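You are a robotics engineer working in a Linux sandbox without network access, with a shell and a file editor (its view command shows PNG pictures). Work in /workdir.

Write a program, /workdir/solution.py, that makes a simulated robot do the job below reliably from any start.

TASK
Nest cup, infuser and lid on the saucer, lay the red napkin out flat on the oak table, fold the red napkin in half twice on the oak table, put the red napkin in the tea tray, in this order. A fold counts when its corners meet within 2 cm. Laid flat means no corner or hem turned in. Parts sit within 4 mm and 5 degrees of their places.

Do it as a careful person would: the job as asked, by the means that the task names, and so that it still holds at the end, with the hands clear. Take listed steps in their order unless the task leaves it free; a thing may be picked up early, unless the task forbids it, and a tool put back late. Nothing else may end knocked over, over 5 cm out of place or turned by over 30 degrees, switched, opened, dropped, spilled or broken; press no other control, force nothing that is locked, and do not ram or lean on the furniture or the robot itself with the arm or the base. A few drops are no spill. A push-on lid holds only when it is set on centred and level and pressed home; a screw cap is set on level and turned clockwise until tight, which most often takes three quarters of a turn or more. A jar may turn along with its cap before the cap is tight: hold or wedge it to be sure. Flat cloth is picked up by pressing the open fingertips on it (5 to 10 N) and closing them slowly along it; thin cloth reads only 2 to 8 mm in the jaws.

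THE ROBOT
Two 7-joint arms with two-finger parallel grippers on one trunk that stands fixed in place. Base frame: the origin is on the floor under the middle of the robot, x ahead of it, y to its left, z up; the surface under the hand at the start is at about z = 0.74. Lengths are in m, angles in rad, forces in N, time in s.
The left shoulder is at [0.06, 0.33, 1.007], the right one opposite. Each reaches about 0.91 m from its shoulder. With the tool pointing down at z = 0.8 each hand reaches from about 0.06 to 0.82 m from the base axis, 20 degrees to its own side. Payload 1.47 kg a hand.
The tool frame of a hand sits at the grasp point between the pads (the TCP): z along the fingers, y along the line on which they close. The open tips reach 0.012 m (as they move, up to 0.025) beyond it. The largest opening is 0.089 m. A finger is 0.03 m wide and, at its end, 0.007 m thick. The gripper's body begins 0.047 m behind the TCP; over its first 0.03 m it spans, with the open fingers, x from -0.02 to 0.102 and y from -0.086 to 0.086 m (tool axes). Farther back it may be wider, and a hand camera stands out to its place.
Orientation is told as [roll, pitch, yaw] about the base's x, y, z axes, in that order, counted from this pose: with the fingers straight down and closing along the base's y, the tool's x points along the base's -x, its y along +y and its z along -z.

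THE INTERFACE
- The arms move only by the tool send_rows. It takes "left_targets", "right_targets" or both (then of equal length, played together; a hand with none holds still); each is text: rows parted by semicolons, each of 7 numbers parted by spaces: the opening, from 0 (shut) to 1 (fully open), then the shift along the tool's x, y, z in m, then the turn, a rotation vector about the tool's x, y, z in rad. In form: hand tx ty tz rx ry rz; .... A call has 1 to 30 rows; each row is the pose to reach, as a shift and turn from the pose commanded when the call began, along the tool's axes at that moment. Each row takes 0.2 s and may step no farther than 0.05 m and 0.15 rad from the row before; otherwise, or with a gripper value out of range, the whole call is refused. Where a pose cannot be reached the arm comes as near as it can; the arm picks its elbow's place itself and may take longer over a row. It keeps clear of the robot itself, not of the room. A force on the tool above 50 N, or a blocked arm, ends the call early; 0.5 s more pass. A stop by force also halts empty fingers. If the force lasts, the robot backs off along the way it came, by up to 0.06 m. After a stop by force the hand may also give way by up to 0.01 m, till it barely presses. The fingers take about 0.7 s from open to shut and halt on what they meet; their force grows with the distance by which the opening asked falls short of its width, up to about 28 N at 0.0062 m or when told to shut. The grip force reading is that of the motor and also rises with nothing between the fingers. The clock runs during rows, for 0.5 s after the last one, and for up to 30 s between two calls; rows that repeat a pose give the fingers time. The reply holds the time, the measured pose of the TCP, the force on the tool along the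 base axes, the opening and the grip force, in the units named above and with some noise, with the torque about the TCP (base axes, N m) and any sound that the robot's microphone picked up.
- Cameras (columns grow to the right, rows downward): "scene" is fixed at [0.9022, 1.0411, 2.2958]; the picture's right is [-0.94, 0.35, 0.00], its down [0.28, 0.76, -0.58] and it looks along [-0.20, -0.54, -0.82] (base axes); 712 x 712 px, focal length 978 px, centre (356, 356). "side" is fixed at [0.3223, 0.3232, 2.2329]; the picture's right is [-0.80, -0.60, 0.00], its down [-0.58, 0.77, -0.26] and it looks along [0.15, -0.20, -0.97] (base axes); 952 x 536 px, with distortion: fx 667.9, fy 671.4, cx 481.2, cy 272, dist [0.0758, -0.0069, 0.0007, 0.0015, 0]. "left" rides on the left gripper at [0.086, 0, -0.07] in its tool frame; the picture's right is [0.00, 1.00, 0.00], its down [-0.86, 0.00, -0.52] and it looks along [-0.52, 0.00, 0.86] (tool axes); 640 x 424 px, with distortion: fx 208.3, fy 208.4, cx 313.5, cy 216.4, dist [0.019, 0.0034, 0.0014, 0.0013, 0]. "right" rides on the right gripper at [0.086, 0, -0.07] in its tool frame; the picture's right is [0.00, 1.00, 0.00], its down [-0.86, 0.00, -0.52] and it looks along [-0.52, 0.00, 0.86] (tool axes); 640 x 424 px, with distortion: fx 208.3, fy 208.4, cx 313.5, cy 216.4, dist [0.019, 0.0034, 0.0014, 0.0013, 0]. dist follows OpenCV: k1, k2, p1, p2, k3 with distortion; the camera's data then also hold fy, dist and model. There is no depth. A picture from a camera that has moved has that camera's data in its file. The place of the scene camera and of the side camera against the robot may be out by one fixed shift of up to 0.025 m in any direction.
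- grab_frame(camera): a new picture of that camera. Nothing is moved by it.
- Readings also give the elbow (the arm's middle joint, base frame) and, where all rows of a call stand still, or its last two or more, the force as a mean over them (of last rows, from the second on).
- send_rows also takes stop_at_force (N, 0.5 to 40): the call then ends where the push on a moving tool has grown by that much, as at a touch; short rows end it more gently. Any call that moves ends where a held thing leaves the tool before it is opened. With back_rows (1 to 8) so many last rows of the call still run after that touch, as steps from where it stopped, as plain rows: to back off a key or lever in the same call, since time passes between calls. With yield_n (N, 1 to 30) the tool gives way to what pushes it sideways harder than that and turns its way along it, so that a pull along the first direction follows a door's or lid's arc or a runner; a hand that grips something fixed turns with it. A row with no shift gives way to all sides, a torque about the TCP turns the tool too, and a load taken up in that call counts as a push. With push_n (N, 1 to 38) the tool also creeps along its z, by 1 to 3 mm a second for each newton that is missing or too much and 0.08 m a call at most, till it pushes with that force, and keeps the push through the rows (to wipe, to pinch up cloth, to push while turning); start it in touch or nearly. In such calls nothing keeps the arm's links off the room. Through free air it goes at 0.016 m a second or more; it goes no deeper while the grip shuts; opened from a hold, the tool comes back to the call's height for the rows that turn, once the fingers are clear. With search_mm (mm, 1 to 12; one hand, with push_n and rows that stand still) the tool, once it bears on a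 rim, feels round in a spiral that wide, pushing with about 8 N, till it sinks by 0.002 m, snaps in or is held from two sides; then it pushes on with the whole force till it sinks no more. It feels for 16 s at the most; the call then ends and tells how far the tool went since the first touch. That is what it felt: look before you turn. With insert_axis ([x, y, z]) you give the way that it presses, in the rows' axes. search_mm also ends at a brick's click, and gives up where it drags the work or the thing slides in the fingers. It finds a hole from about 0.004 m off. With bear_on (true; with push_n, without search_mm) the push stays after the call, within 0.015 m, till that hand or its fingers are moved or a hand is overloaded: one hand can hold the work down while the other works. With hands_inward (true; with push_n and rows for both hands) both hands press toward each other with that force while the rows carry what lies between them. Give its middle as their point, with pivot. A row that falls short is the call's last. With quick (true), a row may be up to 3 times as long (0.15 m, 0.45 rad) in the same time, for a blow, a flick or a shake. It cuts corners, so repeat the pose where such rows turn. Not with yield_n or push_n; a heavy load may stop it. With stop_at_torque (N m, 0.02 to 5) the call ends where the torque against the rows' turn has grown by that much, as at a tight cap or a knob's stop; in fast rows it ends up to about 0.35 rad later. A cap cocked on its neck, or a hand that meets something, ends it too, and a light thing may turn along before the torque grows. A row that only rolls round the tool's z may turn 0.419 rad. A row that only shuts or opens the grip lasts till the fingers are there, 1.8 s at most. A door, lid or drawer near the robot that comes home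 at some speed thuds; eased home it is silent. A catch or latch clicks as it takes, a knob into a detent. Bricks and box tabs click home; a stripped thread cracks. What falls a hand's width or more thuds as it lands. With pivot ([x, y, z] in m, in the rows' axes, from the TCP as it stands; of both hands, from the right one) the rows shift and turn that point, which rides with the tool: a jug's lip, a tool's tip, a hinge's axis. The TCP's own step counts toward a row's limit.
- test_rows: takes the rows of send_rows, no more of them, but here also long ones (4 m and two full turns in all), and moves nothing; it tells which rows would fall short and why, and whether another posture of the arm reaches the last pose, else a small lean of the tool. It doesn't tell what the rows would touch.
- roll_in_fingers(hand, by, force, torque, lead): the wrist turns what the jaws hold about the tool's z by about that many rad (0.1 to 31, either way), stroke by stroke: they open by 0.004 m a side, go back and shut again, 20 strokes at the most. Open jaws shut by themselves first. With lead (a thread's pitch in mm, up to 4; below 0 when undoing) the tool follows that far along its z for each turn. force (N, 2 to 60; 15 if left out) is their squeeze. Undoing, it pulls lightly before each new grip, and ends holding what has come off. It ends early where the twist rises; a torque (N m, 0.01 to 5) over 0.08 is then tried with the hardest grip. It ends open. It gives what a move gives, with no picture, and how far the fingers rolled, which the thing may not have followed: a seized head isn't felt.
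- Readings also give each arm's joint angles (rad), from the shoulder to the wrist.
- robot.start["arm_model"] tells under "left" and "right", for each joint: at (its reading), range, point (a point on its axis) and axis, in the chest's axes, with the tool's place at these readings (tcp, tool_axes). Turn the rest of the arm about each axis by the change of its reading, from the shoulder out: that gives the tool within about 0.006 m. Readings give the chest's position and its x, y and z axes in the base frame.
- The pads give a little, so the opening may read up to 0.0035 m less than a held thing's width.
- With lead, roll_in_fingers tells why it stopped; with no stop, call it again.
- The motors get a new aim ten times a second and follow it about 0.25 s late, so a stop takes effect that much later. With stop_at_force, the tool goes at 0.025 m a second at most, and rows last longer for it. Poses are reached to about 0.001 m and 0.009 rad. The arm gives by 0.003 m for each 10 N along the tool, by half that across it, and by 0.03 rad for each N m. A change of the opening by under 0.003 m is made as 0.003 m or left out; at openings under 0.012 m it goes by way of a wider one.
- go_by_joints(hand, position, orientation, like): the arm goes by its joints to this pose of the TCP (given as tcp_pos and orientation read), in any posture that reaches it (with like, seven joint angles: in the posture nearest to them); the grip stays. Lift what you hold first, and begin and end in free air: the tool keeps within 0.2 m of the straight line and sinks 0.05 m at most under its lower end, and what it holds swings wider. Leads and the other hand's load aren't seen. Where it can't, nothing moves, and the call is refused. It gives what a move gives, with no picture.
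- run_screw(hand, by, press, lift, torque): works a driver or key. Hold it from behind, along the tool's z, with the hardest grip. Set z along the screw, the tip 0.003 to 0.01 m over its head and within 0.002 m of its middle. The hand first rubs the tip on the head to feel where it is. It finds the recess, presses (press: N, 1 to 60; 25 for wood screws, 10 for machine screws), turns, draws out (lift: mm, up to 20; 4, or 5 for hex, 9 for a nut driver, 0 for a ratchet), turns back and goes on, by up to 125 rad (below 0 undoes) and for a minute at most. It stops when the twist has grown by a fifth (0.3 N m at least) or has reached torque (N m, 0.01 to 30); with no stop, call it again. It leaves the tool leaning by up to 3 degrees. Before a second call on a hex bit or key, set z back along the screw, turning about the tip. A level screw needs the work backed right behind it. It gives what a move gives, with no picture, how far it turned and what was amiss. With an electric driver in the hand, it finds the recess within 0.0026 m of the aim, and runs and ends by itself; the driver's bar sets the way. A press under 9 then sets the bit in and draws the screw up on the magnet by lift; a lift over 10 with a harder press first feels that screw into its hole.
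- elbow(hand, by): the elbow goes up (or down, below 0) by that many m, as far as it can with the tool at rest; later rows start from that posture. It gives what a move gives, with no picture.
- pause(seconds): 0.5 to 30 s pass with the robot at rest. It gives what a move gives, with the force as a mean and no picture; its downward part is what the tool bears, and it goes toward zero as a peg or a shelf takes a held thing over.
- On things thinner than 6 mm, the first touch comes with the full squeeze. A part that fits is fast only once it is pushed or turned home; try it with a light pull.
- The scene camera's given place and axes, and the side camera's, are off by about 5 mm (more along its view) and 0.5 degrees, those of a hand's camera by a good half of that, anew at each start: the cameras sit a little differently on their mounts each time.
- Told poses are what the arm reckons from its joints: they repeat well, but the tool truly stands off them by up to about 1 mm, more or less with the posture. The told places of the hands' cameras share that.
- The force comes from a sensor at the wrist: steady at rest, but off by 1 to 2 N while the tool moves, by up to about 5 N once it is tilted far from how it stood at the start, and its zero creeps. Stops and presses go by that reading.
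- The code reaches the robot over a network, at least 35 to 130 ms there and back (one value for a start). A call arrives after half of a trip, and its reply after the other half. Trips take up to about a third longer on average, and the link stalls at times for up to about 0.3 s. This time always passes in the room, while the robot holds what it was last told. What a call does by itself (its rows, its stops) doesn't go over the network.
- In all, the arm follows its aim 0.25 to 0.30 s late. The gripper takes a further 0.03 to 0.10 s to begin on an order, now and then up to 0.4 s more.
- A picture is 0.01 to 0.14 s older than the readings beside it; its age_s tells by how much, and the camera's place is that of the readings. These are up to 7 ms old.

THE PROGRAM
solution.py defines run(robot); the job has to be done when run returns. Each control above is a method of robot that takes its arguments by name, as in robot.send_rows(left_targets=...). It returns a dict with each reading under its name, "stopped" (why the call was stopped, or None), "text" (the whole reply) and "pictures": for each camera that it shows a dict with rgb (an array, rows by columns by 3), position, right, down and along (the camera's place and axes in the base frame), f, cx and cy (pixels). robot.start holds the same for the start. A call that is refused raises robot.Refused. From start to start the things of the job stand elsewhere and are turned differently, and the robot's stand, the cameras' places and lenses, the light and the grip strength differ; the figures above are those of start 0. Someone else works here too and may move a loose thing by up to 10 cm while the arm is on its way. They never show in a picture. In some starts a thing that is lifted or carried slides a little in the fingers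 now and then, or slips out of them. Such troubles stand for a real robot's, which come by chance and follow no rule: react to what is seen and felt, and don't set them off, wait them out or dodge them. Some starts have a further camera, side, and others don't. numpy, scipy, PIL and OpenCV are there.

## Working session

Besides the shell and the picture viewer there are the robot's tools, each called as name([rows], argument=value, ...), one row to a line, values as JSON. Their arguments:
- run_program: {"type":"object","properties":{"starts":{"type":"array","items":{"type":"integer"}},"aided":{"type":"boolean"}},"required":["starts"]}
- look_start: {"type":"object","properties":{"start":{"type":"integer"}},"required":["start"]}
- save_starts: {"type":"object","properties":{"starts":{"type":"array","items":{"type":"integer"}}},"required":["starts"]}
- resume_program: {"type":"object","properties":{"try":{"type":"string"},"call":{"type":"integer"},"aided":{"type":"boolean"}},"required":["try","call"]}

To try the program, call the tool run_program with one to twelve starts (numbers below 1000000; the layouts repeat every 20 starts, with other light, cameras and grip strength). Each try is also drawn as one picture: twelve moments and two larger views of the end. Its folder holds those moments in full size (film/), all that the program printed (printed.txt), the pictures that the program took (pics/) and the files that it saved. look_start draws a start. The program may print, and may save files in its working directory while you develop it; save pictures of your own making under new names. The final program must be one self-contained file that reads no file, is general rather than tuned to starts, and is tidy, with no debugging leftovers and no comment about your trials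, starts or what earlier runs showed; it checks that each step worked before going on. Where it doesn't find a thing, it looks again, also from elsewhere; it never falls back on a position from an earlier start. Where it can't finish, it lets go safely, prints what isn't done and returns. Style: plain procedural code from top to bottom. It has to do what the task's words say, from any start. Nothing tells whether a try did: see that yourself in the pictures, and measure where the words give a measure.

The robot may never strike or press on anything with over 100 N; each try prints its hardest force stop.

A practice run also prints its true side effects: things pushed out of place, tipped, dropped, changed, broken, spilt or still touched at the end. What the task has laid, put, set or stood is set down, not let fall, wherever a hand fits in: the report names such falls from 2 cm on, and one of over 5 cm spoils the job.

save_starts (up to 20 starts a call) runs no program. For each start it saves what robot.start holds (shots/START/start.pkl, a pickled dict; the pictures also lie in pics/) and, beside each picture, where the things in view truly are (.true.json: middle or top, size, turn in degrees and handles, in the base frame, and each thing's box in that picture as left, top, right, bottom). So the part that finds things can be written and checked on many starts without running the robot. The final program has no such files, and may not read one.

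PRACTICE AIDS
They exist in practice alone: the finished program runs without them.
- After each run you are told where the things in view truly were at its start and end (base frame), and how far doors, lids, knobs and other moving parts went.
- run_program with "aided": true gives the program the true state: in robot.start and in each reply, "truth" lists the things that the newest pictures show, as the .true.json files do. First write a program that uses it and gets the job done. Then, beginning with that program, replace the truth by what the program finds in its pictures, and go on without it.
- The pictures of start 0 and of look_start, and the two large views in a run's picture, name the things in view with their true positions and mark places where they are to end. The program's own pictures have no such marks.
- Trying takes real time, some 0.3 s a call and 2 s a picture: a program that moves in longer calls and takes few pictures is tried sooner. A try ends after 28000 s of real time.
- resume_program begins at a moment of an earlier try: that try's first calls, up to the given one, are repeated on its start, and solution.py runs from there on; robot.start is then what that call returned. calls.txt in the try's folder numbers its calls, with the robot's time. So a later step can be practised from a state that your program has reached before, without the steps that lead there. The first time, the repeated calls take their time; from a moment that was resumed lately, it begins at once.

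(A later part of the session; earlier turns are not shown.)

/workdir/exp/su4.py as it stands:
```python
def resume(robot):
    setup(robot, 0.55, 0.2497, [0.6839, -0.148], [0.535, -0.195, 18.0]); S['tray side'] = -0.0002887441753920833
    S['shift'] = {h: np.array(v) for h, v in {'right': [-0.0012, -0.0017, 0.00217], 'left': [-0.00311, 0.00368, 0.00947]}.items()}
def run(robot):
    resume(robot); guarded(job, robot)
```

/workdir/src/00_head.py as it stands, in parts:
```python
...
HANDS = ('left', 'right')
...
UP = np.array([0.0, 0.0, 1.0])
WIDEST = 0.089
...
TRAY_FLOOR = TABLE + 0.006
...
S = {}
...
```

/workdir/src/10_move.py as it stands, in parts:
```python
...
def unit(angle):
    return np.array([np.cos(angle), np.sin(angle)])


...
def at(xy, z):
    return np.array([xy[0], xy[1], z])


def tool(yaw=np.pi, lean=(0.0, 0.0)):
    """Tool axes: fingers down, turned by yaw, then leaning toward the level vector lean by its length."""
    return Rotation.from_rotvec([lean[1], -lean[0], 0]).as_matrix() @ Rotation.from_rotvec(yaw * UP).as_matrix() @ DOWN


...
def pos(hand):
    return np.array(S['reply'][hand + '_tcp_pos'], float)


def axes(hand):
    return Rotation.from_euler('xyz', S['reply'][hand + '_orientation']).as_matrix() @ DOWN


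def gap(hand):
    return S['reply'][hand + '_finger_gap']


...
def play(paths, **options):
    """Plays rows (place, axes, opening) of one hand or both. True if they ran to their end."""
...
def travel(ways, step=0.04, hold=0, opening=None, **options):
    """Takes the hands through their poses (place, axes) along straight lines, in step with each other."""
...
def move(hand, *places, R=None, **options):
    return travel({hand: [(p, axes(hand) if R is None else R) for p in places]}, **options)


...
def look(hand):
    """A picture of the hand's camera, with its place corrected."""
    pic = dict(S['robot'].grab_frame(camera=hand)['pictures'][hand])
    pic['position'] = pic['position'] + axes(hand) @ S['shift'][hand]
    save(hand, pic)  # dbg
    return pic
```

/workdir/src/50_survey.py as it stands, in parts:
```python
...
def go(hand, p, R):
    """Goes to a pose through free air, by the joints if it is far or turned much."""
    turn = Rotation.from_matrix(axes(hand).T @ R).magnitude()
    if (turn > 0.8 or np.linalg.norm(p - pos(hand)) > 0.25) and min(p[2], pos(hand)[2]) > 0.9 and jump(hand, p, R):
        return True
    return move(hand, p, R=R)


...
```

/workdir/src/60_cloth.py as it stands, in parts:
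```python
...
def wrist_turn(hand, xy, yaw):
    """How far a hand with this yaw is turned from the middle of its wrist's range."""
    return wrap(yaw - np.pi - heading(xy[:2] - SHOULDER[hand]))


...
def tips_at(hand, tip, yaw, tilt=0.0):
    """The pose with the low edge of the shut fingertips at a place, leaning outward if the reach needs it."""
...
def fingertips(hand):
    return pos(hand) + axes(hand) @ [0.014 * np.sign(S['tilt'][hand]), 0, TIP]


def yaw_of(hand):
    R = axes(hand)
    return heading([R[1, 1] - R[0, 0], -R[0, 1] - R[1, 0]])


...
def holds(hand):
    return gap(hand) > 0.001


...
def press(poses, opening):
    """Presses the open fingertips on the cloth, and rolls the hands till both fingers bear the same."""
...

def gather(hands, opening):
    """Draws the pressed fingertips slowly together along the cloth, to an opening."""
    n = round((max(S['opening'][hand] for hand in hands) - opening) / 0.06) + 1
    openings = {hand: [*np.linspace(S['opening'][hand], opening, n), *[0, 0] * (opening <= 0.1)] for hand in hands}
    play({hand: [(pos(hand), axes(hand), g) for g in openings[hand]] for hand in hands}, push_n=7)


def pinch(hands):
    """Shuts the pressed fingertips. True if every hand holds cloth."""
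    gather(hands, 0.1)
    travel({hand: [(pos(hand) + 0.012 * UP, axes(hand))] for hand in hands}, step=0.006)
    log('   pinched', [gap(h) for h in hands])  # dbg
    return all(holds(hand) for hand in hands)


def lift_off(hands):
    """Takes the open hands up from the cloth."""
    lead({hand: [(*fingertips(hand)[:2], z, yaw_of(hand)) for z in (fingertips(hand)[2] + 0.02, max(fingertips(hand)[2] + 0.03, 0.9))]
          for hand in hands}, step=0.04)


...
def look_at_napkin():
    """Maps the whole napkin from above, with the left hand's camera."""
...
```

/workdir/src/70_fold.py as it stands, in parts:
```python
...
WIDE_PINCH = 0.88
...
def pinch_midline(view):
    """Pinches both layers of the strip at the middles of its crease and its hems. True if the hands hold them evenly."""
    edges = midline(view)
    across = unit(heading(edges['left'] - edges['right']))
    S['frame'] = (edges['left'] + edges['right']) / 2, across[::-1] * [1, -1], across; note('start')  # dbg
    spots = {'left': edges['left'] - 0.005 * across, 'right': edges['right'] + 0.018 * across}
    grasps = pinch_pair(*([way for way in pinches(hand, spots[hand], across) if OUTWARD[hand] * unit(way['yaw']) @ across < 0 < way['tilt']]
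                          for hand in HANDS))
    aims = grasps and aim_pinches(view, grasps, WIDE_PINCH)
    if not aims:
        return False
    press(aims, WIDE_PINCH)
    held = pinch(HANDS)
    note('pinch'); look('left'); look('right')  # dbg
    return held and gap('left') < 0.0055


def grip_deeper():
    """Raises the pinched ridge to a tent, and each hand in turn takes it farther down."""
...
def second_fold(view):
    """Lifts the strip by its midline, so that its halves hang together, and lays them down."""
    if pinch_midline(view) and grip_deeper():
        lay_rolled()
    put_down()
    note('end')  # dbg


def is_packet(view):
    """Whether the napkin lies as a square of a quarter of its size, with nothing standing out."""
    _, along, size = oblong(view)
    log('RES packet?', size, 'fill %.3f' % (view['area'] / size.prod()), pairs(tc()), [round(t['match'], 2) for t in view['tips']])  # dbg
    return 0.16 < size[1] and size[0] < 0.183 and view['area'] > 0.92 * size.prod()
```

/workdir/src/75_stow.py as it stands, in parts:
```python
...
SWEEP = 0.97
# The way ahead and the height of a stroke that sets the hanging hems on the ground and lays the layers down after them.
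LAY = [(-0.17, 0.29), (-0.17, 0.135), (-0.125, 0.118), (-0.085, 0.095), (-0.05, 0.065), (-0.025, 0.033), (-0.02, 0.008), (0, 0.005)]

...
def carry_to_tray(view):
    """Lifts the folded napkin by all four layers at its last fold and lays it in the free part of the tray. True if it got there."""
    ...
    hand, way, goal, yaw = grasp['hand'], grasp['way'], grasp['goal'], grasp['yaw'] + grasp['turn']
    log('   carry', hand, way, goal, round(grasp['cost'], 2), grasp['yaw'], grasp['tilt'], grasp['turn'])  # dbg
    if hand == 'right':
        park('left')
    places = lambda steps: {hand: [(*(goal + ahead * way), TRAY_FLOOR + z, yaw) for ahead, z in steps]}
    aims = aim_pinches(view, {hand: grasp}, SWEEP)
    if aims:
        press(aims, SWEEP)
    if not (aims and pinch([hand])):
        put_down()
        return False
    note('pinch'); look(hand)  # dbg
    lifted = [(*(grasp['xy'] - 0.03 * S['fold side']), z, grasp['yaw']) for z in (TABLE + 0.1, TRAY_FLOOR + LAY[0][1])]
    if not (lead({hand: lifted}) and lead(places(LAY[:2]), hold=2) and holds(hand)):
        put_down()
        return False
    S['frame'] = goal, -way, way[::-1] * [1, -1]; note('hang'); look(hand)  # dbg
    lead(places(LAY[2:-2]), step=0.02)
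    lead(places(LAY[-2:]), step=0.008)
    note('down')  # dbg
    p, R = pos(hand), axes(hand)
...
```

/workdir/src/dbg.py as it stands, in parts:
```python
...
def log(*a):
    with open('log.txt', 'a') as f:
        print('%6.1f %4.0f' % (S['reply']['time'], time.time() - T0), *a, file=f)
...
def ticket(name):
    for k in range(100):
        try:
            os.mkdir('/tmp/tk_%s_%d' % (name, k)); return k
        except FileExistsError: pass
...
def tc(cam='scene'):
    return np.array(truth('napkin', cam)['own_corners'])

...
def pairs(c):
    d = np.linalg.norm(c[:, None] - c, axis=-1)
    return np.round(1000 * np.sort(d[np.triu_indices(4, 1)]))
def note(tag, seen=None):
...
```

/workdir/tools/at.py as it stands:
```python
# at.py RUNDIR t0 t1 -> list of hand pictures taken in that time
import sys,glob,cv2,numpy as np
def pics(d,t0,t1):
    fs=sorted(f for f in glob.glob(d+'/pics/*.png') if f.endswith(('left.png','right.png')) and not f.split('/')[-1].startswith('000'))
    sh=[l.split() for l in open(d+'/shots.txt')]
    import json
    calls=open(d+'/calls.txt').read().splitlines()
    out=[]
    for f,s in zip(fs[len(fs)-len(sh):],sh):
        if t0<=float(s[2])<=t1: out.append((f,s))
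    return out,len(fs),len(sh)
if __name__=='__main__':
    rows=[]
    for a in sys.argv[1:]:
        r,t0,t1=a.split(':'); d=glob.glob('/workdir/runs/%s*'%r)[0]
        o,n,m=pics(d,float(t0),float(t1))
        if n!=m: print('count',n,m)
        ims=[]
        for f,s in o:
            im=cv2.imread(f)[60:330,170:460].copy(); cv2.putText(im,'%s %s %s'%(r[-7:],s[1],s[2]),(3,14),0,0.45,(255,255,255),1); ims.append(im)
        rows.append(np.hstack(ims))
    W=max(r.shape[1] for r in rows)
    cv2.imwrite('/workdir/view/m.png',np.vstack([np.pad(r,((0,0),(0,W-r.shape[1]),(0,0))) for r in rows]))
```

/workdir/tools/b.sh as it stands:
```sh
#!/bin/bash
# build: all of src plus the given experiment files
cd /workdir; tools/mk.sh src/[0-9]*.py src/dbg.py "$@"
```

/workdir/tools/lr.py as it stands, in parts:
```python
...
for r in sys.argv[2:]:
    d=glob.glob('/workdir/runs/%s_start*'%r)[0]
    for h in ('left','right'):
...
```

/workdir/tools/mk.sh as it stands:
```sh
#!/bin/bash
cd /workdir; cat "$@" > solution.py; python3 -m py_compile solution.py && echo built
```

```bash
cd /workdir; python - <<'EOF'
p='src/60_cloth.py'; s=open(p).read()
old=s[s.index('def gather'):s.index('def lift_off')]
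new='''def pinch(hands, drift=np.zeros(2)):
    """Draws the pressed fingertips slowly together along the cloth, the hands moving by drift meanwhile. True if every hand holds cloth."""
    start = max(S['opening'][hand] for hand in hands)
    openings = [*np.linspace(start, 0.1, round((start - 0.1) / 0.06) + 1), 0, 0]
    play({hand: [(pos(hand) + at(drift, 0) * (1 - max(g, 0.1) / start), axes(hand), g) for g in openings] for hand in hands}, push_n=7)
    travel({hand: [(pos(hand) + 0.012 * UP, axes(hand))] for hand in hands}, step=0.006)
    log('   pinched', [gap(h) for h in hands])  # dbg
    return all(holds(hand) for hand in hands)


'''
s=s.replace(old,new); open(p,'w').write(s)
p='src/70_fold.py'; s=open(p).read()
s=s.replace("if pinch_midline(view) and grip_deeper():","if pinch_midline(view) and (not S.get('regrip') or grip_deeper()):")
s=s.replace("return held and gap('left') < 0.0055","return held")
open(p,'w').write(s)
p='src/75_stow.py'; s=open(p).read()
s=s.replace("LAY = [(-0.17, 0.29), (-0.17, 0.135), (-0.125, 0.118), (-0.085, 0.095), (-0.05, 0.065), (-0.025, 0.033), (-0.02, 0.008), (0, 0.005)]",
"LAY = [(-0.17, 0.25), (-0.17, 0.11), (-0.135, 0.092), (-0.095, 0.072), (-0.06, 0.05), (-0.035, 0.028), (-0.03, 0.008), (0, 0.005)]")
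s=s.replace("pinch([hand])","pinch([hand], -S.get('asym', 1) * SWEEP * WIDEST / 2 * S['fold side'])")
s=s.replace("(*(grasp['xy'] - 0.03 * S['fold side']), z","(*(fingertips(hand)[:2] - 0.03 * S['fold side']), z")
open(p,'w').write(s)
EOF
cat > exp/p2.py <<'EOF'
CASES = [dict(), dict(), dict()]
def job(robot):
    k = ticket('p2a'); S.update(CASES[k]); log('RES case', CASES[k])
    S['napkin'] = np.array([0.48 + 0.01 * k, 0.16])
    second_fold(look_at_napkin())
    view = look_at_napkin(); is_packet(view)
    if pairs(tc())[-1] < 26: carry_to_tray(view)
EOF
tools/b.sh exp/su4.py exp/p2.py
```

```text
built
```

resume_program(try="180_start4", call=188, aided=true)

```text
start 4: the program ran to its end; ended at 360 s after 41 calls; force stops 0; side effects: none; picture: runs/182_start4/film.png
truly, at the start (base frame, m): green cup middle [0.538, -0.135, 0.783], turned 17.0 degrees; steel infuser middle [0.571, -0.24, 0.777], turned 17.0 degrees; green lid middle [0.459, -0.218, 0.761], turned 17.0 degrees; red napkin middle [0.672, 0.414, 0.755], its own corners [[0.716, 0.432, 0.742], [0.757, 0.375, 0.741], [0.666, 0.261, 0.741], [0.569, 0.518, 0.741]], 36% lying open; oak table top [0.674, -0.085, 0.74], turned 90.0 degrees; tea tray top [0.535, -0.194, 0.746], turned -163.0 degrees; tea tray middle [0.535, -0.194, 0.751], turned -163.0 degrees; saucer middle [0.686, -0.146, 0.752], turned 17.0 degrees
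truly, at the end (base frame, m): green cup middle [0.685, -0.148, 0.787], turned 17.0 degrees; steel infuser middle [0.683, -0.148, 0.804], turned 18.0 degrees; green lid middle [0.683, -0.148, 0.844], turned 17.0 degrees; red napkin middle [0.534, 0.128, 0.744], its own corners [[0.602, 0.213, 0.747], [0.583, 0.23, 0.742], [0.579, 0.229, 0.741], [0.585, 0.225, 0.743]], 26% lying open; oak table top [0.674, -0.085, 0.74], turned 90.0 degrees; tea tray top [0.535, -0.194, 0.746], turned -163.0 degrees; tea tray middle [0.535, -0.194, 0.751], turned -163.0 degrees
```

```bash
cd /workdir; grep -E "RES|stop|Trace|Error" runs/182_start4/log.txt | cut -c1-150; python tools/at.py 182_start4:320:400
```

```text
 306.5    2 RES case {}
 308.1    5 RES start a [-162 -170  166  166] s [87 77 72 79] z [1 2 6 9] max 336 tip [-67   7] 0.0423 0.0428
 333.9   84 RES pinch a [-133 -134  132  131] s [79 73 72 78] z [1 1 6 8] max 266 tip [ 0 77] 0.0027 0.0041
 339.9  125 RES hang a [-185 -182 -196 -187] s [141 139 118 137] z [16 20 12 29] max 27 tip [-170  142] 0.0027 0.0041
 345.3  155 RES down a [-132 -127 -146 -132] s [148 148 126 142] z [2 1 7 3] max 29 tip [ -1 143] 0.0027 0.0041
 351.7  171 RES end a [-132 -128 -146 -133] s [147 148 126 142] z [2 1 7 3] max 29 tip [-20 143] 0.0219 0.0219
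 360.0  179 RES packet? [0.1793 0.1758] fill 0.914 [ 4.  5.  7. 21. 26. 29.] [0.96, 0.59, 0.8, 0.59, 0.45]
```

View /workdir/view/m.png

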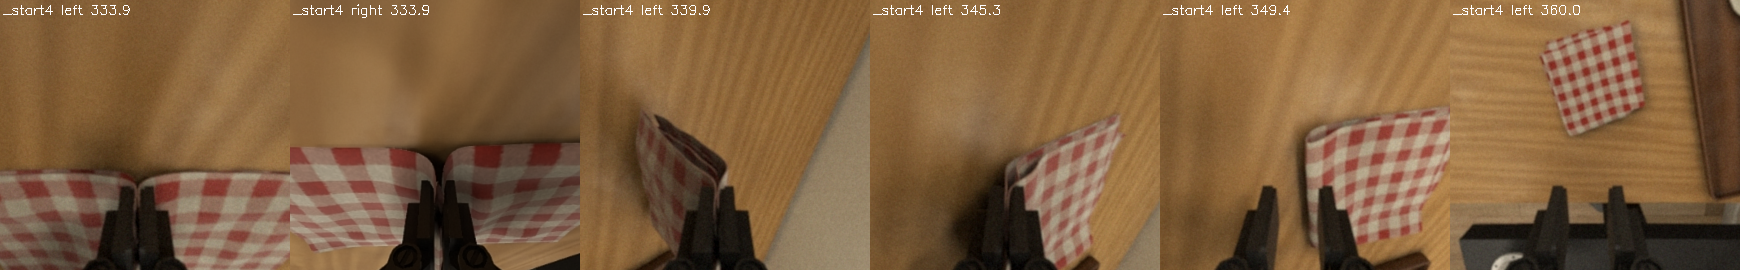

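```bash
cd /workdir; for f in k15 k17 k18 k19 k20 k16 k21 m1 m3 m4 m2 m5 m6 m7; do echo "## $f $(grep -E "^CASES" exp/$f.py | cut -c1-230)"; done; for r in $(seq 117 160); do d=$(ls -d runs/${r}_start16 2>/dev/null) || continue; echo "$r $(grep -E "RES.*(case|pinch|shut)" $d/log.txt | cut -c17-125 | sed 's/ z \[[^]]*\]//; s/tip \[[^]]*\]//' | head -2 | tr '\n' '|')"; done | cut -c1-220
```

```text
## k15 
## k17 
## k18 
## k19 
## k20 
## k16 
## k21 
## m1 
## m3 
## m4 CASES = [(0.93, -0.0045, 0.017), (0.93, 0.0045, 0.017), (0.85, -0.0045, 0.04), (0.7, -0.0045, 0.017)]
## m2 
## m5 CASES = [('stagger', 0.0), ('after', 0.0), ('funnel', 0.0), ('stagger', -0.003), ('after', -0.003), ('funnel', -0.003)]
## m6 
## m7 
117 pinch a [-163 -161  159  164] s [58 53 67 66] max 327  0.0889 0.0021|
118 pinch a [-158 -155  155  159] s [52 46 53 50] max 316  0.0889 0.0029|
119 
120 
121 
122 
123 
124 
125 
126 
127 
128 
129 
130 
131 
132 
133 
134 
135 
136 
137 
138 
139 shut a [-101 -101   96  100] s [78 72 79 78] max 201  0.0036 0.0031|
140 shut a [-102  -96  100  114] s [78 75 75 69] max 217  0.0029 0.0031|
141 shut a [-125 -123  111  123] s [70 65 82 83] max 248  0.0021 0.0021|
142 pinch a [-134 -127  130  144] s [78 74 78 72] max 278  0.0029 0.0031|
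143 pinch a [-146 -138  127  140] s [73 73 80 75] max 286  0.0031 0.0036|
144 
145 
146 
147 
148 
149 
150 
151 
152 
153 
154 
155 
157 
158 case stagger 0.007|pinch a [-136 -141  136  145] s [75 70 71 65] max 286  0.0125 0.0031|
159 pinch a [-134 -134  129  137] s [78 74 84 80] max 272  0.0031 0.0039|
160 
```

```bash
cd /workdir; for r in $(seq 119 155) 157 160 161; do d=$(ls -d runs/${r}_start16 2>/dev/null) || continue; echo "$r $(grep -v -E "TRUE|shift|uneven|strip|flat" $d/log.txt | cut -c13-110 | sed 's/ z \[[^]]*\]//; s/tip \[[^]]*\]//; s/  */ /g' | head -3 | tr '\n' '|')"; done | cut -c1-210 | head -40; cat exp/m4.py | head -30
```

```text
119 RES start a [-168 -168 165 170] s [78 73 82 81] max 338 0.0424 0.0| pinched [0.0031]|RES ridge a [-140 -139 140 144] s [50 45 53 49] max 284 0.0889 0.003|
120 RES start a [-168 -168 165 170] s [78 73 82 81] max 338 0.0424 0.0| pinched [0.0031]|RES ridge a [-122 -121 125 128] s [50 45 51 48] max 250 0.0889 0.0031|
121 RES start a [-168 -168 165 170] s [78 73 82 81] max 338 0.0424 0.0| pinched [0.0031]|RES ridge a [-120 -119 124 127] s [51 47 49 47] max 248 0.0889 0.0031|
122 RES start a [-168 -168 165 170] s [78 73 82 81] max 338 0.0424 0.0| pinched [0.0029]|RES ridge a [-111 -110 115 118] s [50 46 48 46] max 230 0.0889 0.0029|
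123 RES start a [-168 -168 165 170] s [78 73 82 81] max 338 0.0424 0.0| pinched [0.0031]|RES ridge a [-121 -119 124 128] s [48 44 51 48] max 250 0.0889 0.0031|
124 RES start a [-168 -168 165 170] s [78 73 82 81] max 338 0.0424 0.0| pinched [0.0031]|RES ridge a [-120 -119 124 127] s [51 47 49 47] max 248 0.0889 0.0031|
125 RES start a [-168 -168 165 170] s [78 73 82 81] max 338 0.0424 0.0| pinched [0.0029]|RES ridge a [-122 -121 123 127] s [50 45 50 47] max 249 0.0889 0.0029|
126 RES start a [-168 -168 165 170] s [78 73 82 81] max 338 0.0424 0.0| pinched [0.0031]|RES ridge a [-120 -119 124 129] s [51 47 48 45] max 249 0.0889 0.0031|
127 RES 0.000 0.15 0.20 a [44 -7 67 47] s [126 136 127 134] max 75 0.003|[-0.1, -2.0, -1.0] [-0.2, 2.3, 1.1]|RES 0.003 0.15 0.20 a [41 -6 65 45] s [128 137 129 137] max 72 0.003|
128 RES 0.000 0.15 0.20 a [44 -7 67 47] s [126 136 127 134] max 75 0.003|[-0.1, -2.0, -1.0] [-0.2, 2.3, 1.1]|RES 0.000 0.15 0.02 a [43 -9 64 45] s [128 139 128 136] max 74 0.003|
129 RES start a [-168 -168 165 170] s [78 73 82 81] max 338 0.0424 0.0| pinched [0.0031]|RES ridge a [-119 -118 123 126] s [51 47 50 47] max 245 0.0889 0.0031|
130 RES start a [-168 -168 165 170] s [78 73 82 81] max 338 0.0424 0.0| pinched [0.0031]|RES ridge a [-123 -122 125 128] s [50 46 49 46] max 251 0.0889 0.0031|
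131 RES start a [-168 -168 165 170] s [78 73 82 81] max 338 0.0424 0.0|RES start a [-168 -168 165 170] s [78 73 82 81] max 338 0.0424 0.0| pinched [0.0075]|
132 RES start a [-168 -168 165 170] s [78 73 82 81] max 338 0.0424 0.0|RES start a [-168 -168 165 170] s [78 73 82 81] max 338 0.0424 0.0| pinched [0.0031]|
133 RES start a [-168 -168 165 170] s [78 73 82 81] max 338 0.0424 0.0| pinched [0.0039]|RES 0.93 -4 17 a [-163 -160 151 155] s [49 44 50 47] max 318 0.08|
134 RES start a [-168 -168 165 170] s [78 73 82 81] max 338 0.0424 0.0| pinched [0.0036]|RES 0.93 4 17 a [-155 -152 163 166] s [46 40 48 46] max 321 0.088|
135 RES start a [-168 -168 165 170] s [78 73 82 81] max 338 0.0424 0.0|Traceback (most recent call last):|tion.py", line 1207, in guarded|
136 RES start a [-168 -168 165 170] s [78 73 82 81] max 338 0.0424 0.0| pinched [0.0036]|RES 0.70 -4 17 a [-157 -155 160 165] s [59 53 62 60] max 321 0.08|
137 RES start a [-168 -168 165 170] s [78 73 82 81] max 338 0.0424 0.0|RES start a [-168 -168 165 170] s [78 73 82 81] max 338 0.0424 0.0| pinched [0.0052]|
138 RES start a [-168 -168 165 170] s [78 73 82 81] max 338 0.0424 0.0|RES start a [-168 -168 165 170] s [78 73 82 81] max 338 0.0424 0.0| pinched [0.0036]|
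139 RES start a [-168 -168 165 170] s [78 73 82 81] max 338 0.0424 0.0| pinched [0.0036, 0.0029]|RES 0.88 7 a [-129 -128 132 135] s [83 77 80 79] max 264 0.0036 0.0|
140 RES start a [-168 -168 165 170] s [78 73 82 81] max 338 0.0424 0.0| pinched [0.0029, 0.0031]|RES 0.88 3 a [-133 -126 131 146] s [79 78 78 71] max 279 0.0029 0.0|
141 RES start a [-168 -168 165 170] s [78 73 82 81] max 338 0.0424 0.0| pinched [0.0023, 0.0021]|RES 0.45 7 a [-150 -149 144 151] s [78 73 87 87] max 300 0.0023 0.0021|
142 RES start a [-168 -168 165 170] s [78 73 82 81] max 338 0.0424 0.0|RES start a [-168 -168 165 170] s [78 73 82 81] max 338 0.0424 0.0| pinched [0.0029, 0.0031]|
143 RES start a [-168 -168 165 170] s [78 73 82 81] max 338 0.0424 0.0|RES start a [-168 -168 165 170] s [78 73 82 81] max 338 0.0424 0.0| pinched [0.0031, 0.0036]|
144 RES start a [-168 -168 165 170] s [78 73 82 81] max 338 0.0424 0.0| pinched [0.0031, 0.0029]|RES 0.063 0.20 11 a [-130 -129 130 148] s [82 77 73 61] max 279 0.0031 |
145 RES start a [-168 -168 165 170] s [78 73 82 81] max 338 0.0424 0.0| pinched [0.0117, 0.0031]|RES 0.071 0.20 7 a [-136 -136 135 143] s [77 73 79 75] max 279 0.01|
146 RES start a [-168 -168 165 170] s [78 73 82 81] max 338 0.0424 0.0| pinched [0.0031, 0.0031]|RES 0.076 0.20 7 a [-132 -132 129 139] s [81 76 83 79] max 271 0.0031 0|
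147 RES start a [-168 -168 165 170] s [78 73 82 81] max 338 0.0424 0.0| pinched [0.0031, 0.0029]|RES 0.067 0.15 7 a [-133 -131 131 139] s [79 76 79 76] max 272 0.0031 0|
148 RES start a [-168 -168 165 170] s [78 73 82 81] max 338 0.0424 0.0| pinched [0.0127, 0.0029]|RES 0.071 0.20 11 a [-136 -136 139 154] s [78 73 58 46] max 292 0.0|
149 RES start a [-168 -168 165 170] s [78 73 82 81] max 338 0.0424 0.0| pinched [0.0029, 0.0029]|RES 0.069 0.06 9 a [-130 -128 133 144] s [83 78 63 56] max 275 0.00|
150 RES start a [-168 -168 165 170] s [78 73 82 81] max 338 0.0424 0.0|RES pre a [-168 -166 166 170] s [69 64 73 71] max 337 0.0785 0.0525|RES stagger 0 a [-134 -133 129 140] s [81 76 81 77] max 274 0.0036 0.00
151 RES start a [-168 -168 165 170] s [78 73 82 81] max 338 0.0424 0.0| pinched [0.0044]|RES pre a [-160 -157 156 160] s [50 44 54 52] max 319 0.0785 0.0044|
152 RES start a [-168 -168 165 170] s [78 73 82 81] max 338 0.0424 0.0| pinched [0.0044]|RES pre a [-160 -157 156 160] s [50 44 54 52] max 319 0.0785 0.0044|
153 RES start a [-168 -168 165 170] s [78 73 82 81] max 338 0.0424 0.0|RES pre a [-168 -167 165 170] s [70 64 78 76] max 338 0.0785 0.0515|RES stagger -3 a [-136 -130 130 143] s [79 77 79 73] max 279 0.0031|
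154 RES start a [-168 -168 165 170] s [78 73 82 81] max 338 0.0424 0.0| pinched [0.0047]|RES pre a [-163 -160 152 155] s [51 45 55 52] max 318 0.0785 0.0047|
155 RES start a [-168 -168 165 170] s [78 73 82 81] max 338 0.0424 0.0| pinched [0.0047]|RES pre a [-163 -160 151 155] s [51 45 55 52] max 318 0.0785 0.0047|
157 RES {'left': (array([ 0.1341, -0.0492, -0.4354]), array([-0.0447, -0.0316, -0.001 ])), 'right': (a|RES press left f [-2.3 -1. -7.3] t [ 0.093 0.107 -0.028] cop -0.013 rot [-0.007 0.01 -0.0001|RES press righ
160 RES A|RES 110 a [-164 -163 -146 -174] s [180 180 183 172] max 30 0.0031 0.00|RES 35 a [-157 -155 -140 -168] s [174 169 178 166] max 31 0.0031 0.0|
161 RES B|RES 110 a [-164 -163 -147 -174] s [180 180 183 172] max 29 0.0031 0.00| stop: [('right hand out of reach, approached as far as the arm can', 'row 4 (row 4: the arm is |
def shot(hand, tag, xy=None, w=130, h=70):
    pic = S['robot'].grab_frame(camera=hand)['pictures'][hand]
    u, v = project(pic, at(xy, TABLE + 0.03)[None])[0][0].astype(int)
    im = np.pad(pic['rgb'], ((200, 200), (200, 200), (0, 0)))[200 + v - h:200 + v + h, 200 + u - w:200 + u + w, ::-1][::-1, ::-1].copy()
    cv2.putText(im, tag, (2, 134), 0, 0.45, (255, 255, 255), 1)
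    FILM.append(im); cv2.imwrite('f%03d.png' % len(FILM), im)
CASES = [(0.93, -0.0045, 0.017), (0.93, 0.0045, 0.017), (0.85, -0.0045, 0.04), (0.7, -0.0045, 0.017)]
def job(robot):
    op, off, inset = CASES[ticket('m4a')]
    middle, along, across = S['frame'] = np.array([0.4933, 0.3019]), np.array([0.969, 0.2471]), np.array([-0.2471, 0.969])
    note('start')
    spot = middle + off * along - (0.0852 - inset) * across + [0, -0.001]
    yaw = heading(across); S['tilt']['right'] = 0.2
    travel({'left': [(at(middle + 0.17 * across, 0.80), tool(heading(-across), -0.6 * across))]}, opening=1.0)
    pinch({'right': stands('right', spot, yaw, 0.2)}, op)
    tag = '%.2f %.0f %.0f ' % (op, off * 1000, inset * 1000)
    note(tag); shot('left', tag, middle)
    for z, t in ((0.03, 0.4), (0.055, 0.4), (0.07, 0.4)):
        S['tilt']['right'] = t
        lead({'right': [(*spot, TABLE + z, yaw)]}, step=0.01)
        shot('left', 'z%.3f' % z, middle)
    note('up')
```

```bash
cd /workdir; sed -n '/^def midline/,/^def rolled_poses/p' exp/ridge2_70_fold.py | grep -v '^$' | tail -n +10 | cut -c1-190; cat exp/m6.py | cut -c1-200 | head -30; for r in 141 163 164 165 166 167 168 169; do echo "## $r"; grep RES runs/${r}_*/log.txt | cut -c17-120 | sed 's/ z \[[^]]*\]//; s/tip \[[^]]*\]//' | grep -v "start a" | head -7; done
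```

```text
def raise_ridge(view):
    """The right hand pinches the middle of the strip's crease and raises a ridge across it, which the left hand clamps at the hems."""
    edges = midline(view)
    across = unit(heading(edges['left'] - edges['right']))
    S['frame'] = (edges['left'] + edges['right']) / 2, across[::-1] * [1, -1], across; note('start')  # dbg
    crease = edges['right'] + 0.018 * across
    ways = [way for way in pinches('right', crease, across) if unit(way['yaw']) @ across > 0 and way['tilt'] > 0]
    S['tilt']['left'] = CLAMP_TILT
    beside = lambda out, z: tips_at('left', at(crease + (CLAMP_SPAN + out) * across, TABLE + z), heading(-across), CLAMP_TILT)
    go('left', *beside(0.09, 0.18))
    aims = ways and aim_pinches(view, {'right': min(ways, key=lambda way: way['cost'])}, WIDE_PINCH)
    if not aims:
        return False
    press(aims, WIDE_PINCH)
    if not pinch(['right']):
        return False
    note('pinch'); look('right')  # dbg
    crease = fingertips('right')[:2]
    lead({'right': [(*crease, TABLE + S.get('ridge', 0.07), yaw_of('right'))]}, step=0.01)
    travel({'left': [beside(0.03, 0.11)]}, opening=1.0)
    note('ridge'); look('left')  # dbg
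    travel({'left': [beside(0.0, 0.08), beside(0.0, S.get('clamp', 0.04))]}, step=0.02)
    grip(['left'], *np.linspace(0.9, 0.1, 9), 0, 0)
    note('clamp'); look('left')  # dbg
    S['held']['left'] = {'opening': WIDE_PINCH}
    if S.get('deeper', 0):
        p, R = pos('right'), axes('right')
        lead({hand: [(*fingertips(hand)[:2], TABLE + 0.07, yaw_of(hand))] for hand in HANDS}, step=0.01)
        play({'right': [(p, R, 0.45)] + [(p - S['deeper'] * UP, R, g) for g in (0.45, 0.45, 0.25, 0.1, 0, 0)]})
        note('deeper')  # dbg
    return all(holds(hand) for hand in HANDS)
def rolled_poses(end, slant, span, steps):
def load(h):
    r = S['reply']; R = axes(h)
    return R.T @ np.array(r[h + '_wrist_force']), R.T @ np.array(r[h + '_ft_torque'])
def job(robot):
    op = 0.8; push = 7
    middle, along, across = S['frame'] = np.array([0.4933, 0.3019]), np.array([0.969, 0.2471]), np.array([-0.2471, 0.969])
    spots = {'right': middle - 0.068 * across + [0, -0.001], 'left': middle + 0.073 * across}
    yaws = {h: heading(-OUTWARD[h] * across) for h in HANDS}; S['tilt'] = {'right': 0.2, 'left': 0.2}
    poses = {h: stands(h, spots[h], yaws[h], S['tilt'][h]) for h in HANDS}
    travel({'left': [(poses['left'][0] + 0.08 * UP, poses['left'][1])]}, opening=op)
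    rise = (tip_reach(op) - TIP + 0.003) * UP
    travel({hand: [(p + rise + 0.03 * UP, R), (p + rise, R)] for hand, (p, R) in poses.items()}, step=0.02, opening=op, hold=3)
    zero = {h: load(h) for h in HANDS}
    roll = lambda h: Rotation.from_matrix(poses[h][1].T @ axes(h)).as_rotvec()
    def rep(tag):
        for h in HANDS:
            f, t = (a - b for a, b in zip(load(h), zero[h]))
            log('RES', tag, h, 'f', f.round(1), 't', t.round(3), 'cop %.3f' % (t[0] / f[2]), 'rot', roll(h).round(4))
    log('RES', zero, [roll(h) for h in HANDS])
    play({hand: [(pos(hand), axes(hand), op)] * 5 for hand in poses}, push_n=push); rep('press')
    for d in (0, 0.01, 0.01, -0.02, -0.01, -0.01, 0.02):
        play({hand: [(pos(hand), axes(hand) @ Rotation.from_rotvec([d, 0, 0]).as_matrix(), op)] * 4 for hand in poses}, push_n=push); rep(d)
    for g in (0.7, 0.55, 0.4, 0.25):
        play({hand: [(pos(hand), axes(hand), x) for x in (g + 0.05, g, g)] for hand in poses}, push_n=push); rep('g%.2f' % g)
    print(S['reply']['text'])
## 141
0.45 7  a [-150 -149  144  151] s [78 73 87 87] max 300  0.0023 0.0021
up a [-133 -131  123  133] s [82 77 88 89] max 266  0.0023 0.0021
open a [-128 -126  117  127] s [77 73 87 88] max 256  0.0221 0.0021
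shut a [-125 -123  111  123] s [70 65 82 83] max 248  0.0021 0.0021
## 163
hang a [-200 -183 -207 -202] s [146 142 153 141] max 30  0.0031 0.0031
85 a [-158 -149 -146 -164] s [148 147 158 149] max 20  0.0031 0.0031
down a [-122 -115 -110 -128] s [146 146 155 146] max 20  0.0031 0.0031
[0.0, -0.1, 0.2] [0.1, 0.1, 0.1]
open a [-122 -115 -110 -128] s [146 146 155 146] max 20  0.0179 0.0172
end a [-122 -115 -110 -128] s [146 146 155 146] max 20  0.0179 0.0172
packet? [0.171  0.1013] fill 0.647 [ 5.  8. 11. 13. 16. 20.] [0.47, 0.59]
## 164
hang a [-174 -162 -184 -179] s [146 144 154 143] max 26  0.0031 0.0031
down a [-127 -115 -116 -131] s [147 149 155 146] max 18  0.0031 0.0031
end a [-127 -115 -116 -131] s [147 149 155 146] max 18  0.0224 0.0224
packet? [0.1792 0.1741] fill 0.944 [ 4.  7. 12. 14. 16. 18.] [0.73, 0.79, 0.96, 0.53, 0.64]
carry a [87 75 76 91] s [76 78 84 75] max 18  0.0224 0.0224
pinch a [86 84 91 91] s [53 59 54 46] max 25  0.0036 0.0224
hang a [-148 -144 -145 -142] s [56 52 54 46] max 25  0.0036 0.0224
## 165
pinch a [-152 -151  155  159] s [51 45 49 48] max 311  0.0424 0.0029
ridge a [-122 -121  132  135] s [49 43 37 35] max 258  0.0889 0.0029
clamp a [-121 -120  125  131] s [49 44 42 38] max 252  0.0021 0.0029
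hang a [-132 -162 -191 -158] s [ 81 135 132  53] max 89  0.0021 0.0029
down a [-100 -100 -132 -151] s [ 71 135 131  51] max 98  0.0021 0.0029
end a [-100 -100 -133 -151] s [ 71 135 130  51] max 98  0.0221 0.0216
packet? [0.205 0.189] fill 0.814 [33. 55. 64. 67. 81. 98.] [0.87, 0.49, 0.79, 0.27, 0.74, 0.54]
## 166
pinch a [-151 -151  155  159] s [52 45 50 49] max 310  0.0424 0.0029
ridge a [-120 -119  131  135] s [48 43 35 34] max 256  0.0889 0.0029
clamp a [-109 -110  115  124] s [53 49 45 39] max 234  0.0023 0.0029
deeper a [-61 -64  77 124] s [88 86 59 41] max 194  0.0023 0.0081
hang a [-178 -169 -187 -138] s [136 132 138  69] max 96  0.0023 0.0081
down a [-117  -91 -114 -137] s [132 153 136  77] max 89  0.0029 0.0081
end a [-120  -94 -116 -138] s [132 154 135  76] max 89  0.0216 0.0221
## 167
case 2 0.045 0.0 0.7
hang a [-173 -161 -184 -178] s [147 144 153 144] max 27  0.0031 0.0031
down a [-124 -113 -114 -128] s [149 151 157 150] max 16  0.0031 0.0031
packet? [0.1793 0.1767] fill 0.935 [ 4.  8. 11. 12. 15. 15.] [0.72, 0.79, 0.95, 0.45]
carry a [86 75 77 90] s [78 79 86 78] max 15  0.0224 0.0224
grasp 1.753907327154988 0
pinch a [83 74 63 82] s [77 78 78 76] max 20  0.0125 0.0224
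## 168
case 0 0.05 0.055 0.55
hang a [-174 -162 -184 -180] s [147 143 153 144] max 26  0.0031 0.0031
down a [-125 -114 -116 -129] s [148 149 155 148] max 15  0.0031 0.0031
packet? [0.1795 0.1756] fill 0.940 [ 4.  8. 10. 12. 14. 15.] [0.74, 0.77, 0.95, 0.41]
carry a [86 76 77 90] s [77 78 85 78] max 15  0.0224 0.0224
grasp 1.7434779888520746 -0.2
pinch a [77 68 60 72] s [75 77 64 76] max 33  0.0023 0.0224
## 169
case 3 0.04 0.0 0.7
hang a [-174 -162 -184 -180] s [147 143 153 144] max 26  0.0031 0.0031
down a [-125 -114 -116 -129] s [148 150 155 148] max 15  0.0031 0.0031
packet? [0.18   0.1772] fill 0.932 [ 4.  7. 11. 12. 15. 15.] [0.74, 0.77, 0.96, 0.42]
carry a [86 75 77 90] s [78 80 85 78] max 15  0.0224 0.0224
grasp 3.3067415312141684 0
pinch a [85 75 74 91] s [64 65 52 47] max 24  0.0029 0.0224
```

```bash
cd /workdir; python - <<'EOF'
p='src/70_fold.py'; s=open(p).read()
s=s.replace("""    press(aims, WIDE_PINCH)
    held = pinch(HANDS)
""","""    if S.get('seed'):
        press(aims, S['seed'])
        play({hand: [(pos(hand), axes(hand), g) for g in [*np.linspace(S['seed'], 0.1, 6), *S.get('squeeze', [])]] for hand in HANDS}, push_n=7)
        look('left'); look('right')  # dbg
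        play({hand: [(pos(hand) + 0.004 * UP, axes(hand), 0.1), (pos(hand) + 0.006 * UP, axes(hand), 0.3)] for hand in HANDS})
    press(aims, S.get('wide', WIDE_PINCH))
    if S.get('seed'): note('seeded'); look('left'); look('right')  # dbg
    held = pinch(HANDS)
""")
s=s.replace("edges['left'] - 0.005 * across","edges['left'] - S.get('hem', 0.005) * across")
open(p,'w').write(s)
EOF
cat > exp/p2.py <<'EOF'
CASES = [dict(seed=0.42, wide=0.65), dict(), dict()]
def job(robot):
    k = ticket('p2b'); S.update(CASES[k]); log('RES case', CASES[k])
    S['napkin'] = np.array([0.48 + 0.01 * k, 0.16])
    second_fold(look_at_napkin())
    if pairs(tc())[-1] < 22:
        view = look_at_napkin(); is_packet(view); carry_to_tray(view)
EOF
tools/b.sh exp/su4.py exp/p2.py
```

```text
built
```

resume_program(try="180_start4", call=188, aided=true)

```text
start 4: the program ran to its end; ended at 360 s after 44 calls; force stops 0; side effects: none; picture: runs/183_start4/film.png
truly, at the start (base frame, m): green cup middle [0.538, -0.135, 0.783], turned 17.0 degrees; steel infuser middle [0.571, -0.24, 0.777], turned 17.0 degrees; green lid middle [0.459, -0.218, 0.761], turned 17.0 degrees; red napkin middle [0.672, 0.414, 0.755], its own corners [[0.716, 0.432, 0.742], [0.757, 0.375, 0.741], [0.666, 0.261, 0.741], [0.569, 0.518, 0.741]], 36% lying open; oak table top [0.674, -0.085, 0.74], turned 90.0 degrees; tea tray top [0.535, -0.194, 0.746], turned -163.0 degrees; tea tray middle [0.535, -0.194, 0.751], turned -163.0 degrees; saucer middle [0.686, -0.146, 0.752], turned 17.0 degrees
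truly, at the end (base frame, m): green cup middle [0.685, -0.148, 0.787], turned 17.0 degrees; steel infuser middle [0.683, -0.148, 0.804], turned 18.0 degrees; green lid middle [0.683, -0.148, 0.844], turned 17.0 degrees; red napkin middle [0.532, 0.13, 0.742], its own corners [[0.593, 0.22, 0.748], [0.581, 0.234, 0.742], [0.576, 0.233, 0.741], [0.574, 0.229, 0.743]], 27% lying open; oak table top [0.674, -0.085, 0.74], turned 90.0 degrees; tea tray top [0.535, -0.194, 0.746], turned -163.0 degrees; tea tray middle [0.535, -0.194, 0.751], turned -163.0 degrees; saucer middle [0.686, -0.146, 0.752], turned 17.0 degrees
```

```bash
cd /workdir; grep -E "RES|stop|Trace|Error" runs/183_start4/log.txt | cut -c1-150; cat > tools/hp.py <<'EOF'
# hp.py RUN first n cols : hand pictures from the first-th on
import cv2,glob,numpy as np,sys
d=glob.glob('/workdir/runs/%s_start*'%sys.argv[1])[0]; a,n,cols=map(int,sys.argv[2:5])
fs=sorted(f for f in glob.glob(d+'/pics/*.png') if f.endswith(('left.png','right.png')))
m=len(open(d+'/shots.txt').readlines()); fs=fs[len(fs)-m:][a:a+n]
ims=[cv2.imread(f)[120:320,180:450].copy() for f in fs]
for im,f in zip(ims,fs): cv2.putText(im,f.split('/')[-1][:-4],(3,14),0,0.45,(255,255,255),1)
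while len(ims)%cols: ims.append(ims[0]*0)
cv2.imwrite('/workdir/view/m.png',np.vstack([np.hstack(ims[i:i+cols]) for i in range(0,len(ims),cols)]))
EOF
python tools/hp.py 183 3 12 6
```

```text
 306.5    2 RES case {'seed': 0.42, 'wide': 0.65}
 308.1    5 RES start a [-162 -170  166  166] s [87 77 72 79] z [1 2 6 9] max 336 tip [-67   7] 0.0423 0.0428
 332.4   71 RES seeded a [-155 -161  159  152] s [91 84 75 84] z [1 2 6 4] max 320 tip [ 0 74] 0.0553 0.058
 342.6  125 RES pinch a [-131 -135  130  120] s [88 83 74 85] z [1 1 6 2] max 264 tip [-1 75] 0.0032 0.0027
 348.6  156 RES hang a [-183 -181 -184 -181] s [145 145 127 144] z [18 21 16 32] max 23 tip [-170  140] 0.0032 0.0027
 353.9  182 RES down a [-132 -127 -138 -124] s [152 152 135 149] z [2 1 8 3] max 22 tip [  0 140] 0.0032 0.0027
 360.3  197 RES end a [-132 -127 -139 -124] s [152 152 135 149] z [2 1 8 3] max 23 tip [-20 140] 0.0219 0.0216
```

View /workdir/view/m.png

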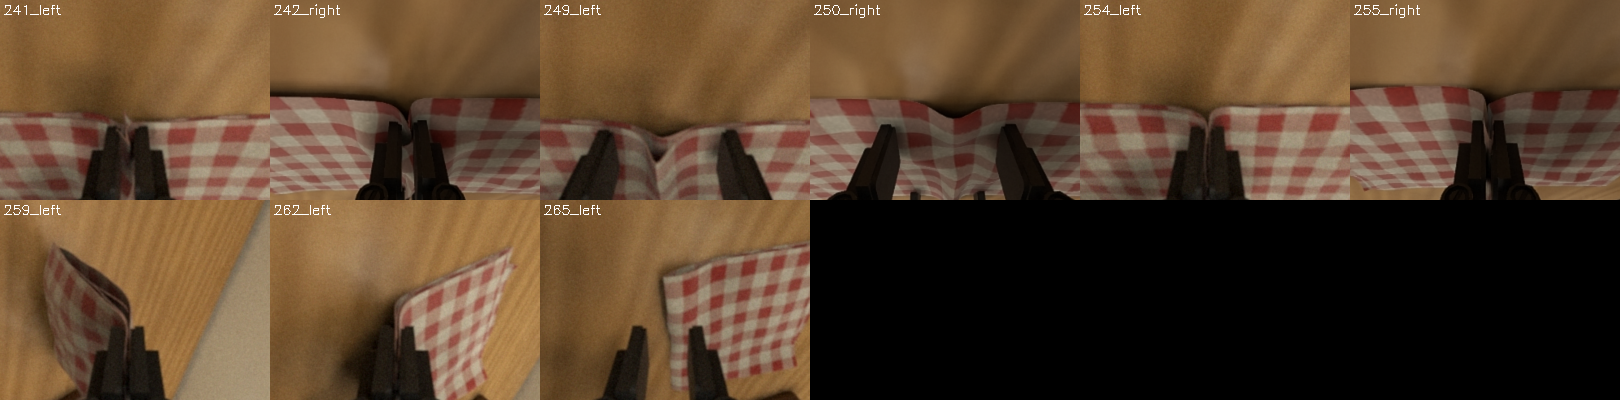

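```bash
cd /workdir; tail -4 runs/183_start4/calls.txt; cat > exp/p3.py <<'EOF'
CASES = [dict(), dict(), dict()]
def job(robot):
    k = ticket('p3a'); S.update(CASES[k]); log('RES case', CASES[k])
    S['napkin'] = np.array([0.53 + 0.01 * k, 0.13]); S['fold side'] = -unit(0.3)
    view = look_at_napkin(); is_packet(view); carry_to_tray(view)
    R = tool(np.pi, (0.22, 0))
    go('right', at(S['napkin'], 1.05) - R @ [0.086, 0, -0.07], R); look('right')
EOF
tools/b.sh exp/su4.py exp/p3.py
```

```text
229 358.1 s grab_frame
230 360.3 s send_rows
231 360.4 s grab_frame
232 360.4 s grab_frame
built
```

resume_program(try="183_start4", call=230, aided=true)

```text
start 4: the program ran to its end; ended at 417 s after 39 calls; force stops 0; side effects: none; picture: runs/184_start4/film.png
truly, at the start (base frame, m): green cup middle [0.538, -0.135, 0.783], turned 17.0 degrees; steel infuser middle [0.571, -0.24, 0.777], turned 17.0 degrees; green lid middle [0.459, -0.218, 0.761], turned 17.0 degrees; red napkin middle [0.672, 0.414, 0.755], its own corners [[0.716, 0.432, 0.742], [0.757, 0.375, 0.741], [0.666, 0.261, 0.741], [0.569, 0.518, 0.741]], 36% lying open; oak table top [0.674, -0.085, 0.74], turned 90.0 degrees; tea tray top [0.535, -0.194, 0.746], turned -163.0 degrees; tea tray middle [0.535, -0.194, 0.751], turned -163.0 degrees; saucer middle [0.686, -0.146, 0.752], turned 17.0 degrees
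truly, at the end (base frame, m): green cup middle [0.685, -0.148, 0.787], turned 17.0 degrees; steel infuser middle [0.683, -0.148, 0.804], turned 18.0 degrees; green lid middle [0.683, -0.148, 0.844], turned 17.0 degrees; red napkin middle [0.431, -0.221, 0.752], its own corners [[0.478, -0.133, 0.754], [0.474, -0.119, 0.749], [0.473, -0.12, 0.747], [0.465, -0.126, 0.749]], 21% lying open; oak table top [0.674, -0.085, 0.74], turned 90.0 degrees; tea tray top [0.535, -0.194, 0.746], turned -163.0 degrees; tea tray middle [0.535, -0.194, 0.751], turned -163.0 degrees; saucer middle [0.686, -0.146, 0.752], turned 17.0 degrees
```

```bash
cd /workdir; grep -E "RES|stop|Trace|Error" runs/184_start4/log.txt | cut -c1-150; python tools/hp.py 184 0 12 7
```

```text
 360.3  186 RES case {}
 369.5  194 RES packet? [0.1776 0.1742] fill 0.939 [ 5.  5.  9. 19. 22. 23.] [0.83, 0.95, 0.59, 0.51]
 369.5  195 RES carry a [79 84 76 91] s [85 85 82 67] z [1 2 3 8] max 23 tip [-60  26] 0.0219 0.0216
 385.6  236 RES pinch a [ 91  96  86 101] s [85 85 80 68] z [1 3 3 8] max 21 tip [ 10 352] 0.0219 0.0044
 393.9  274 RES hang a [173 178 180 184] s [77 84 83 74] z [ 7 10 29 14] max 24 tip [223 658] 0.0219 0.0044
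 399.3  299 RES down a [ 99 100  86 100] s [90 90 85 75] z [ 7  9  9 15] max 18 tip [223 658] 0.0219 0.0044
 410.7  329    stop: stopped in row 3 (right hand): the held thing left the tool; the commanded pose is now the measured one {'right': array([ 0.4122,
 410.7  330 RES end a [94 95 85 95] s [90 91 87 77] z [ 7  9  9 14] max 16 tip [223 658] 0.0219 0.0789
```

View /workdir/view/m.png

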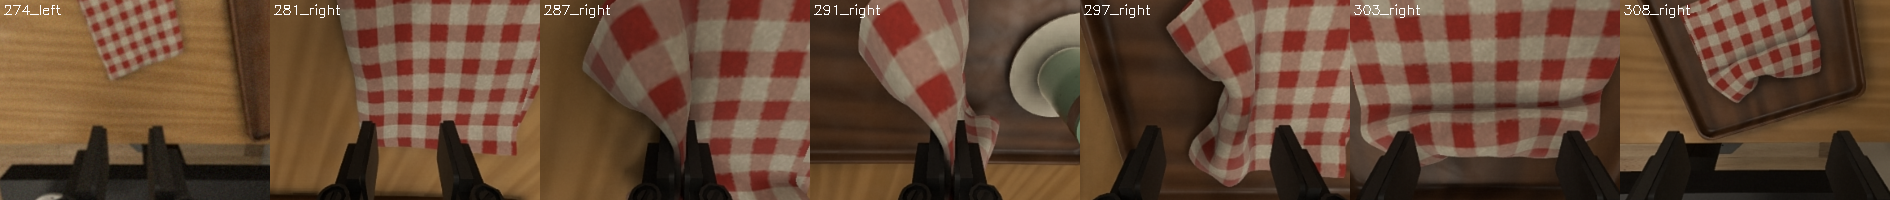

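```bash
cd /workdir; grep -E " (39[89]|40[0-3])\." runs/184_start4/calls.txt; grep "  carry" runs/184_start4/log.txt; cat > exp/p4.py <<'EOF'
CASES = [(0.025, 0.03, 0.9, 4), (0.03, 0.035, 0.6, 4), (0.02, 0.045, 0.9, 3)]
def job(robot):
    k = ticket('p4a'); a0, drag, op, push = CASES[k]; log('RES case', CASES[k])
    hand = 'right'; goal = np.array([0.4114, -0.2352]); way = -unit(np.radians(18)); yaw = yaw_of(hand)
    S['frame'] = goal, -way, way[::-1] * [1, -1]; S['opening'][hand] = 0.7
    yaw = min((yaw + np.pi / 2, yaw - np.pi / 2), key=lambda y: abs(wrist_turn(hand, goal, y)))
    p, R = tips_at(hand, at(goal + a0 * way, TRAY_FLOOR), yaw)
    move(hand, p + 0.05 * UP, R=R, opening=op); look(hand)
    move(hand, p - 0.003 * UP, step=0.01); look(hand)
    play({hand: [(pos(hand) + at(d * way, 0), R, op) for d in [0] * 4 + list(np.linspace(0, drag, 8))]}, push_n=push); look(hand)
    move(hand, pos(hand) + 0.04 * UP, step=0.02); note('end')
    R = tool(np.pi, (0.22, 0))
    move(hand, at(goal, 0.95)); go('right', at(goal - 0.03 * way, 1.02) - R @ [0.086, 0, -0.07], R); look('right')
EOF
tools/b.sh exp/su4.py exp/p4.py
```

```text
254 399.3 s send_rows
255 399.3 s grab_frame
256 400.3 s send_rows
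257 401.3 s send_rows
258 401.4 s grab_frame
 369.5  195    carry right [-0.9511 -0.309 ] [ 0.4114 -0.2352] 0.09 -1.2220248555650255 0 -0.03461220587089153
built
```

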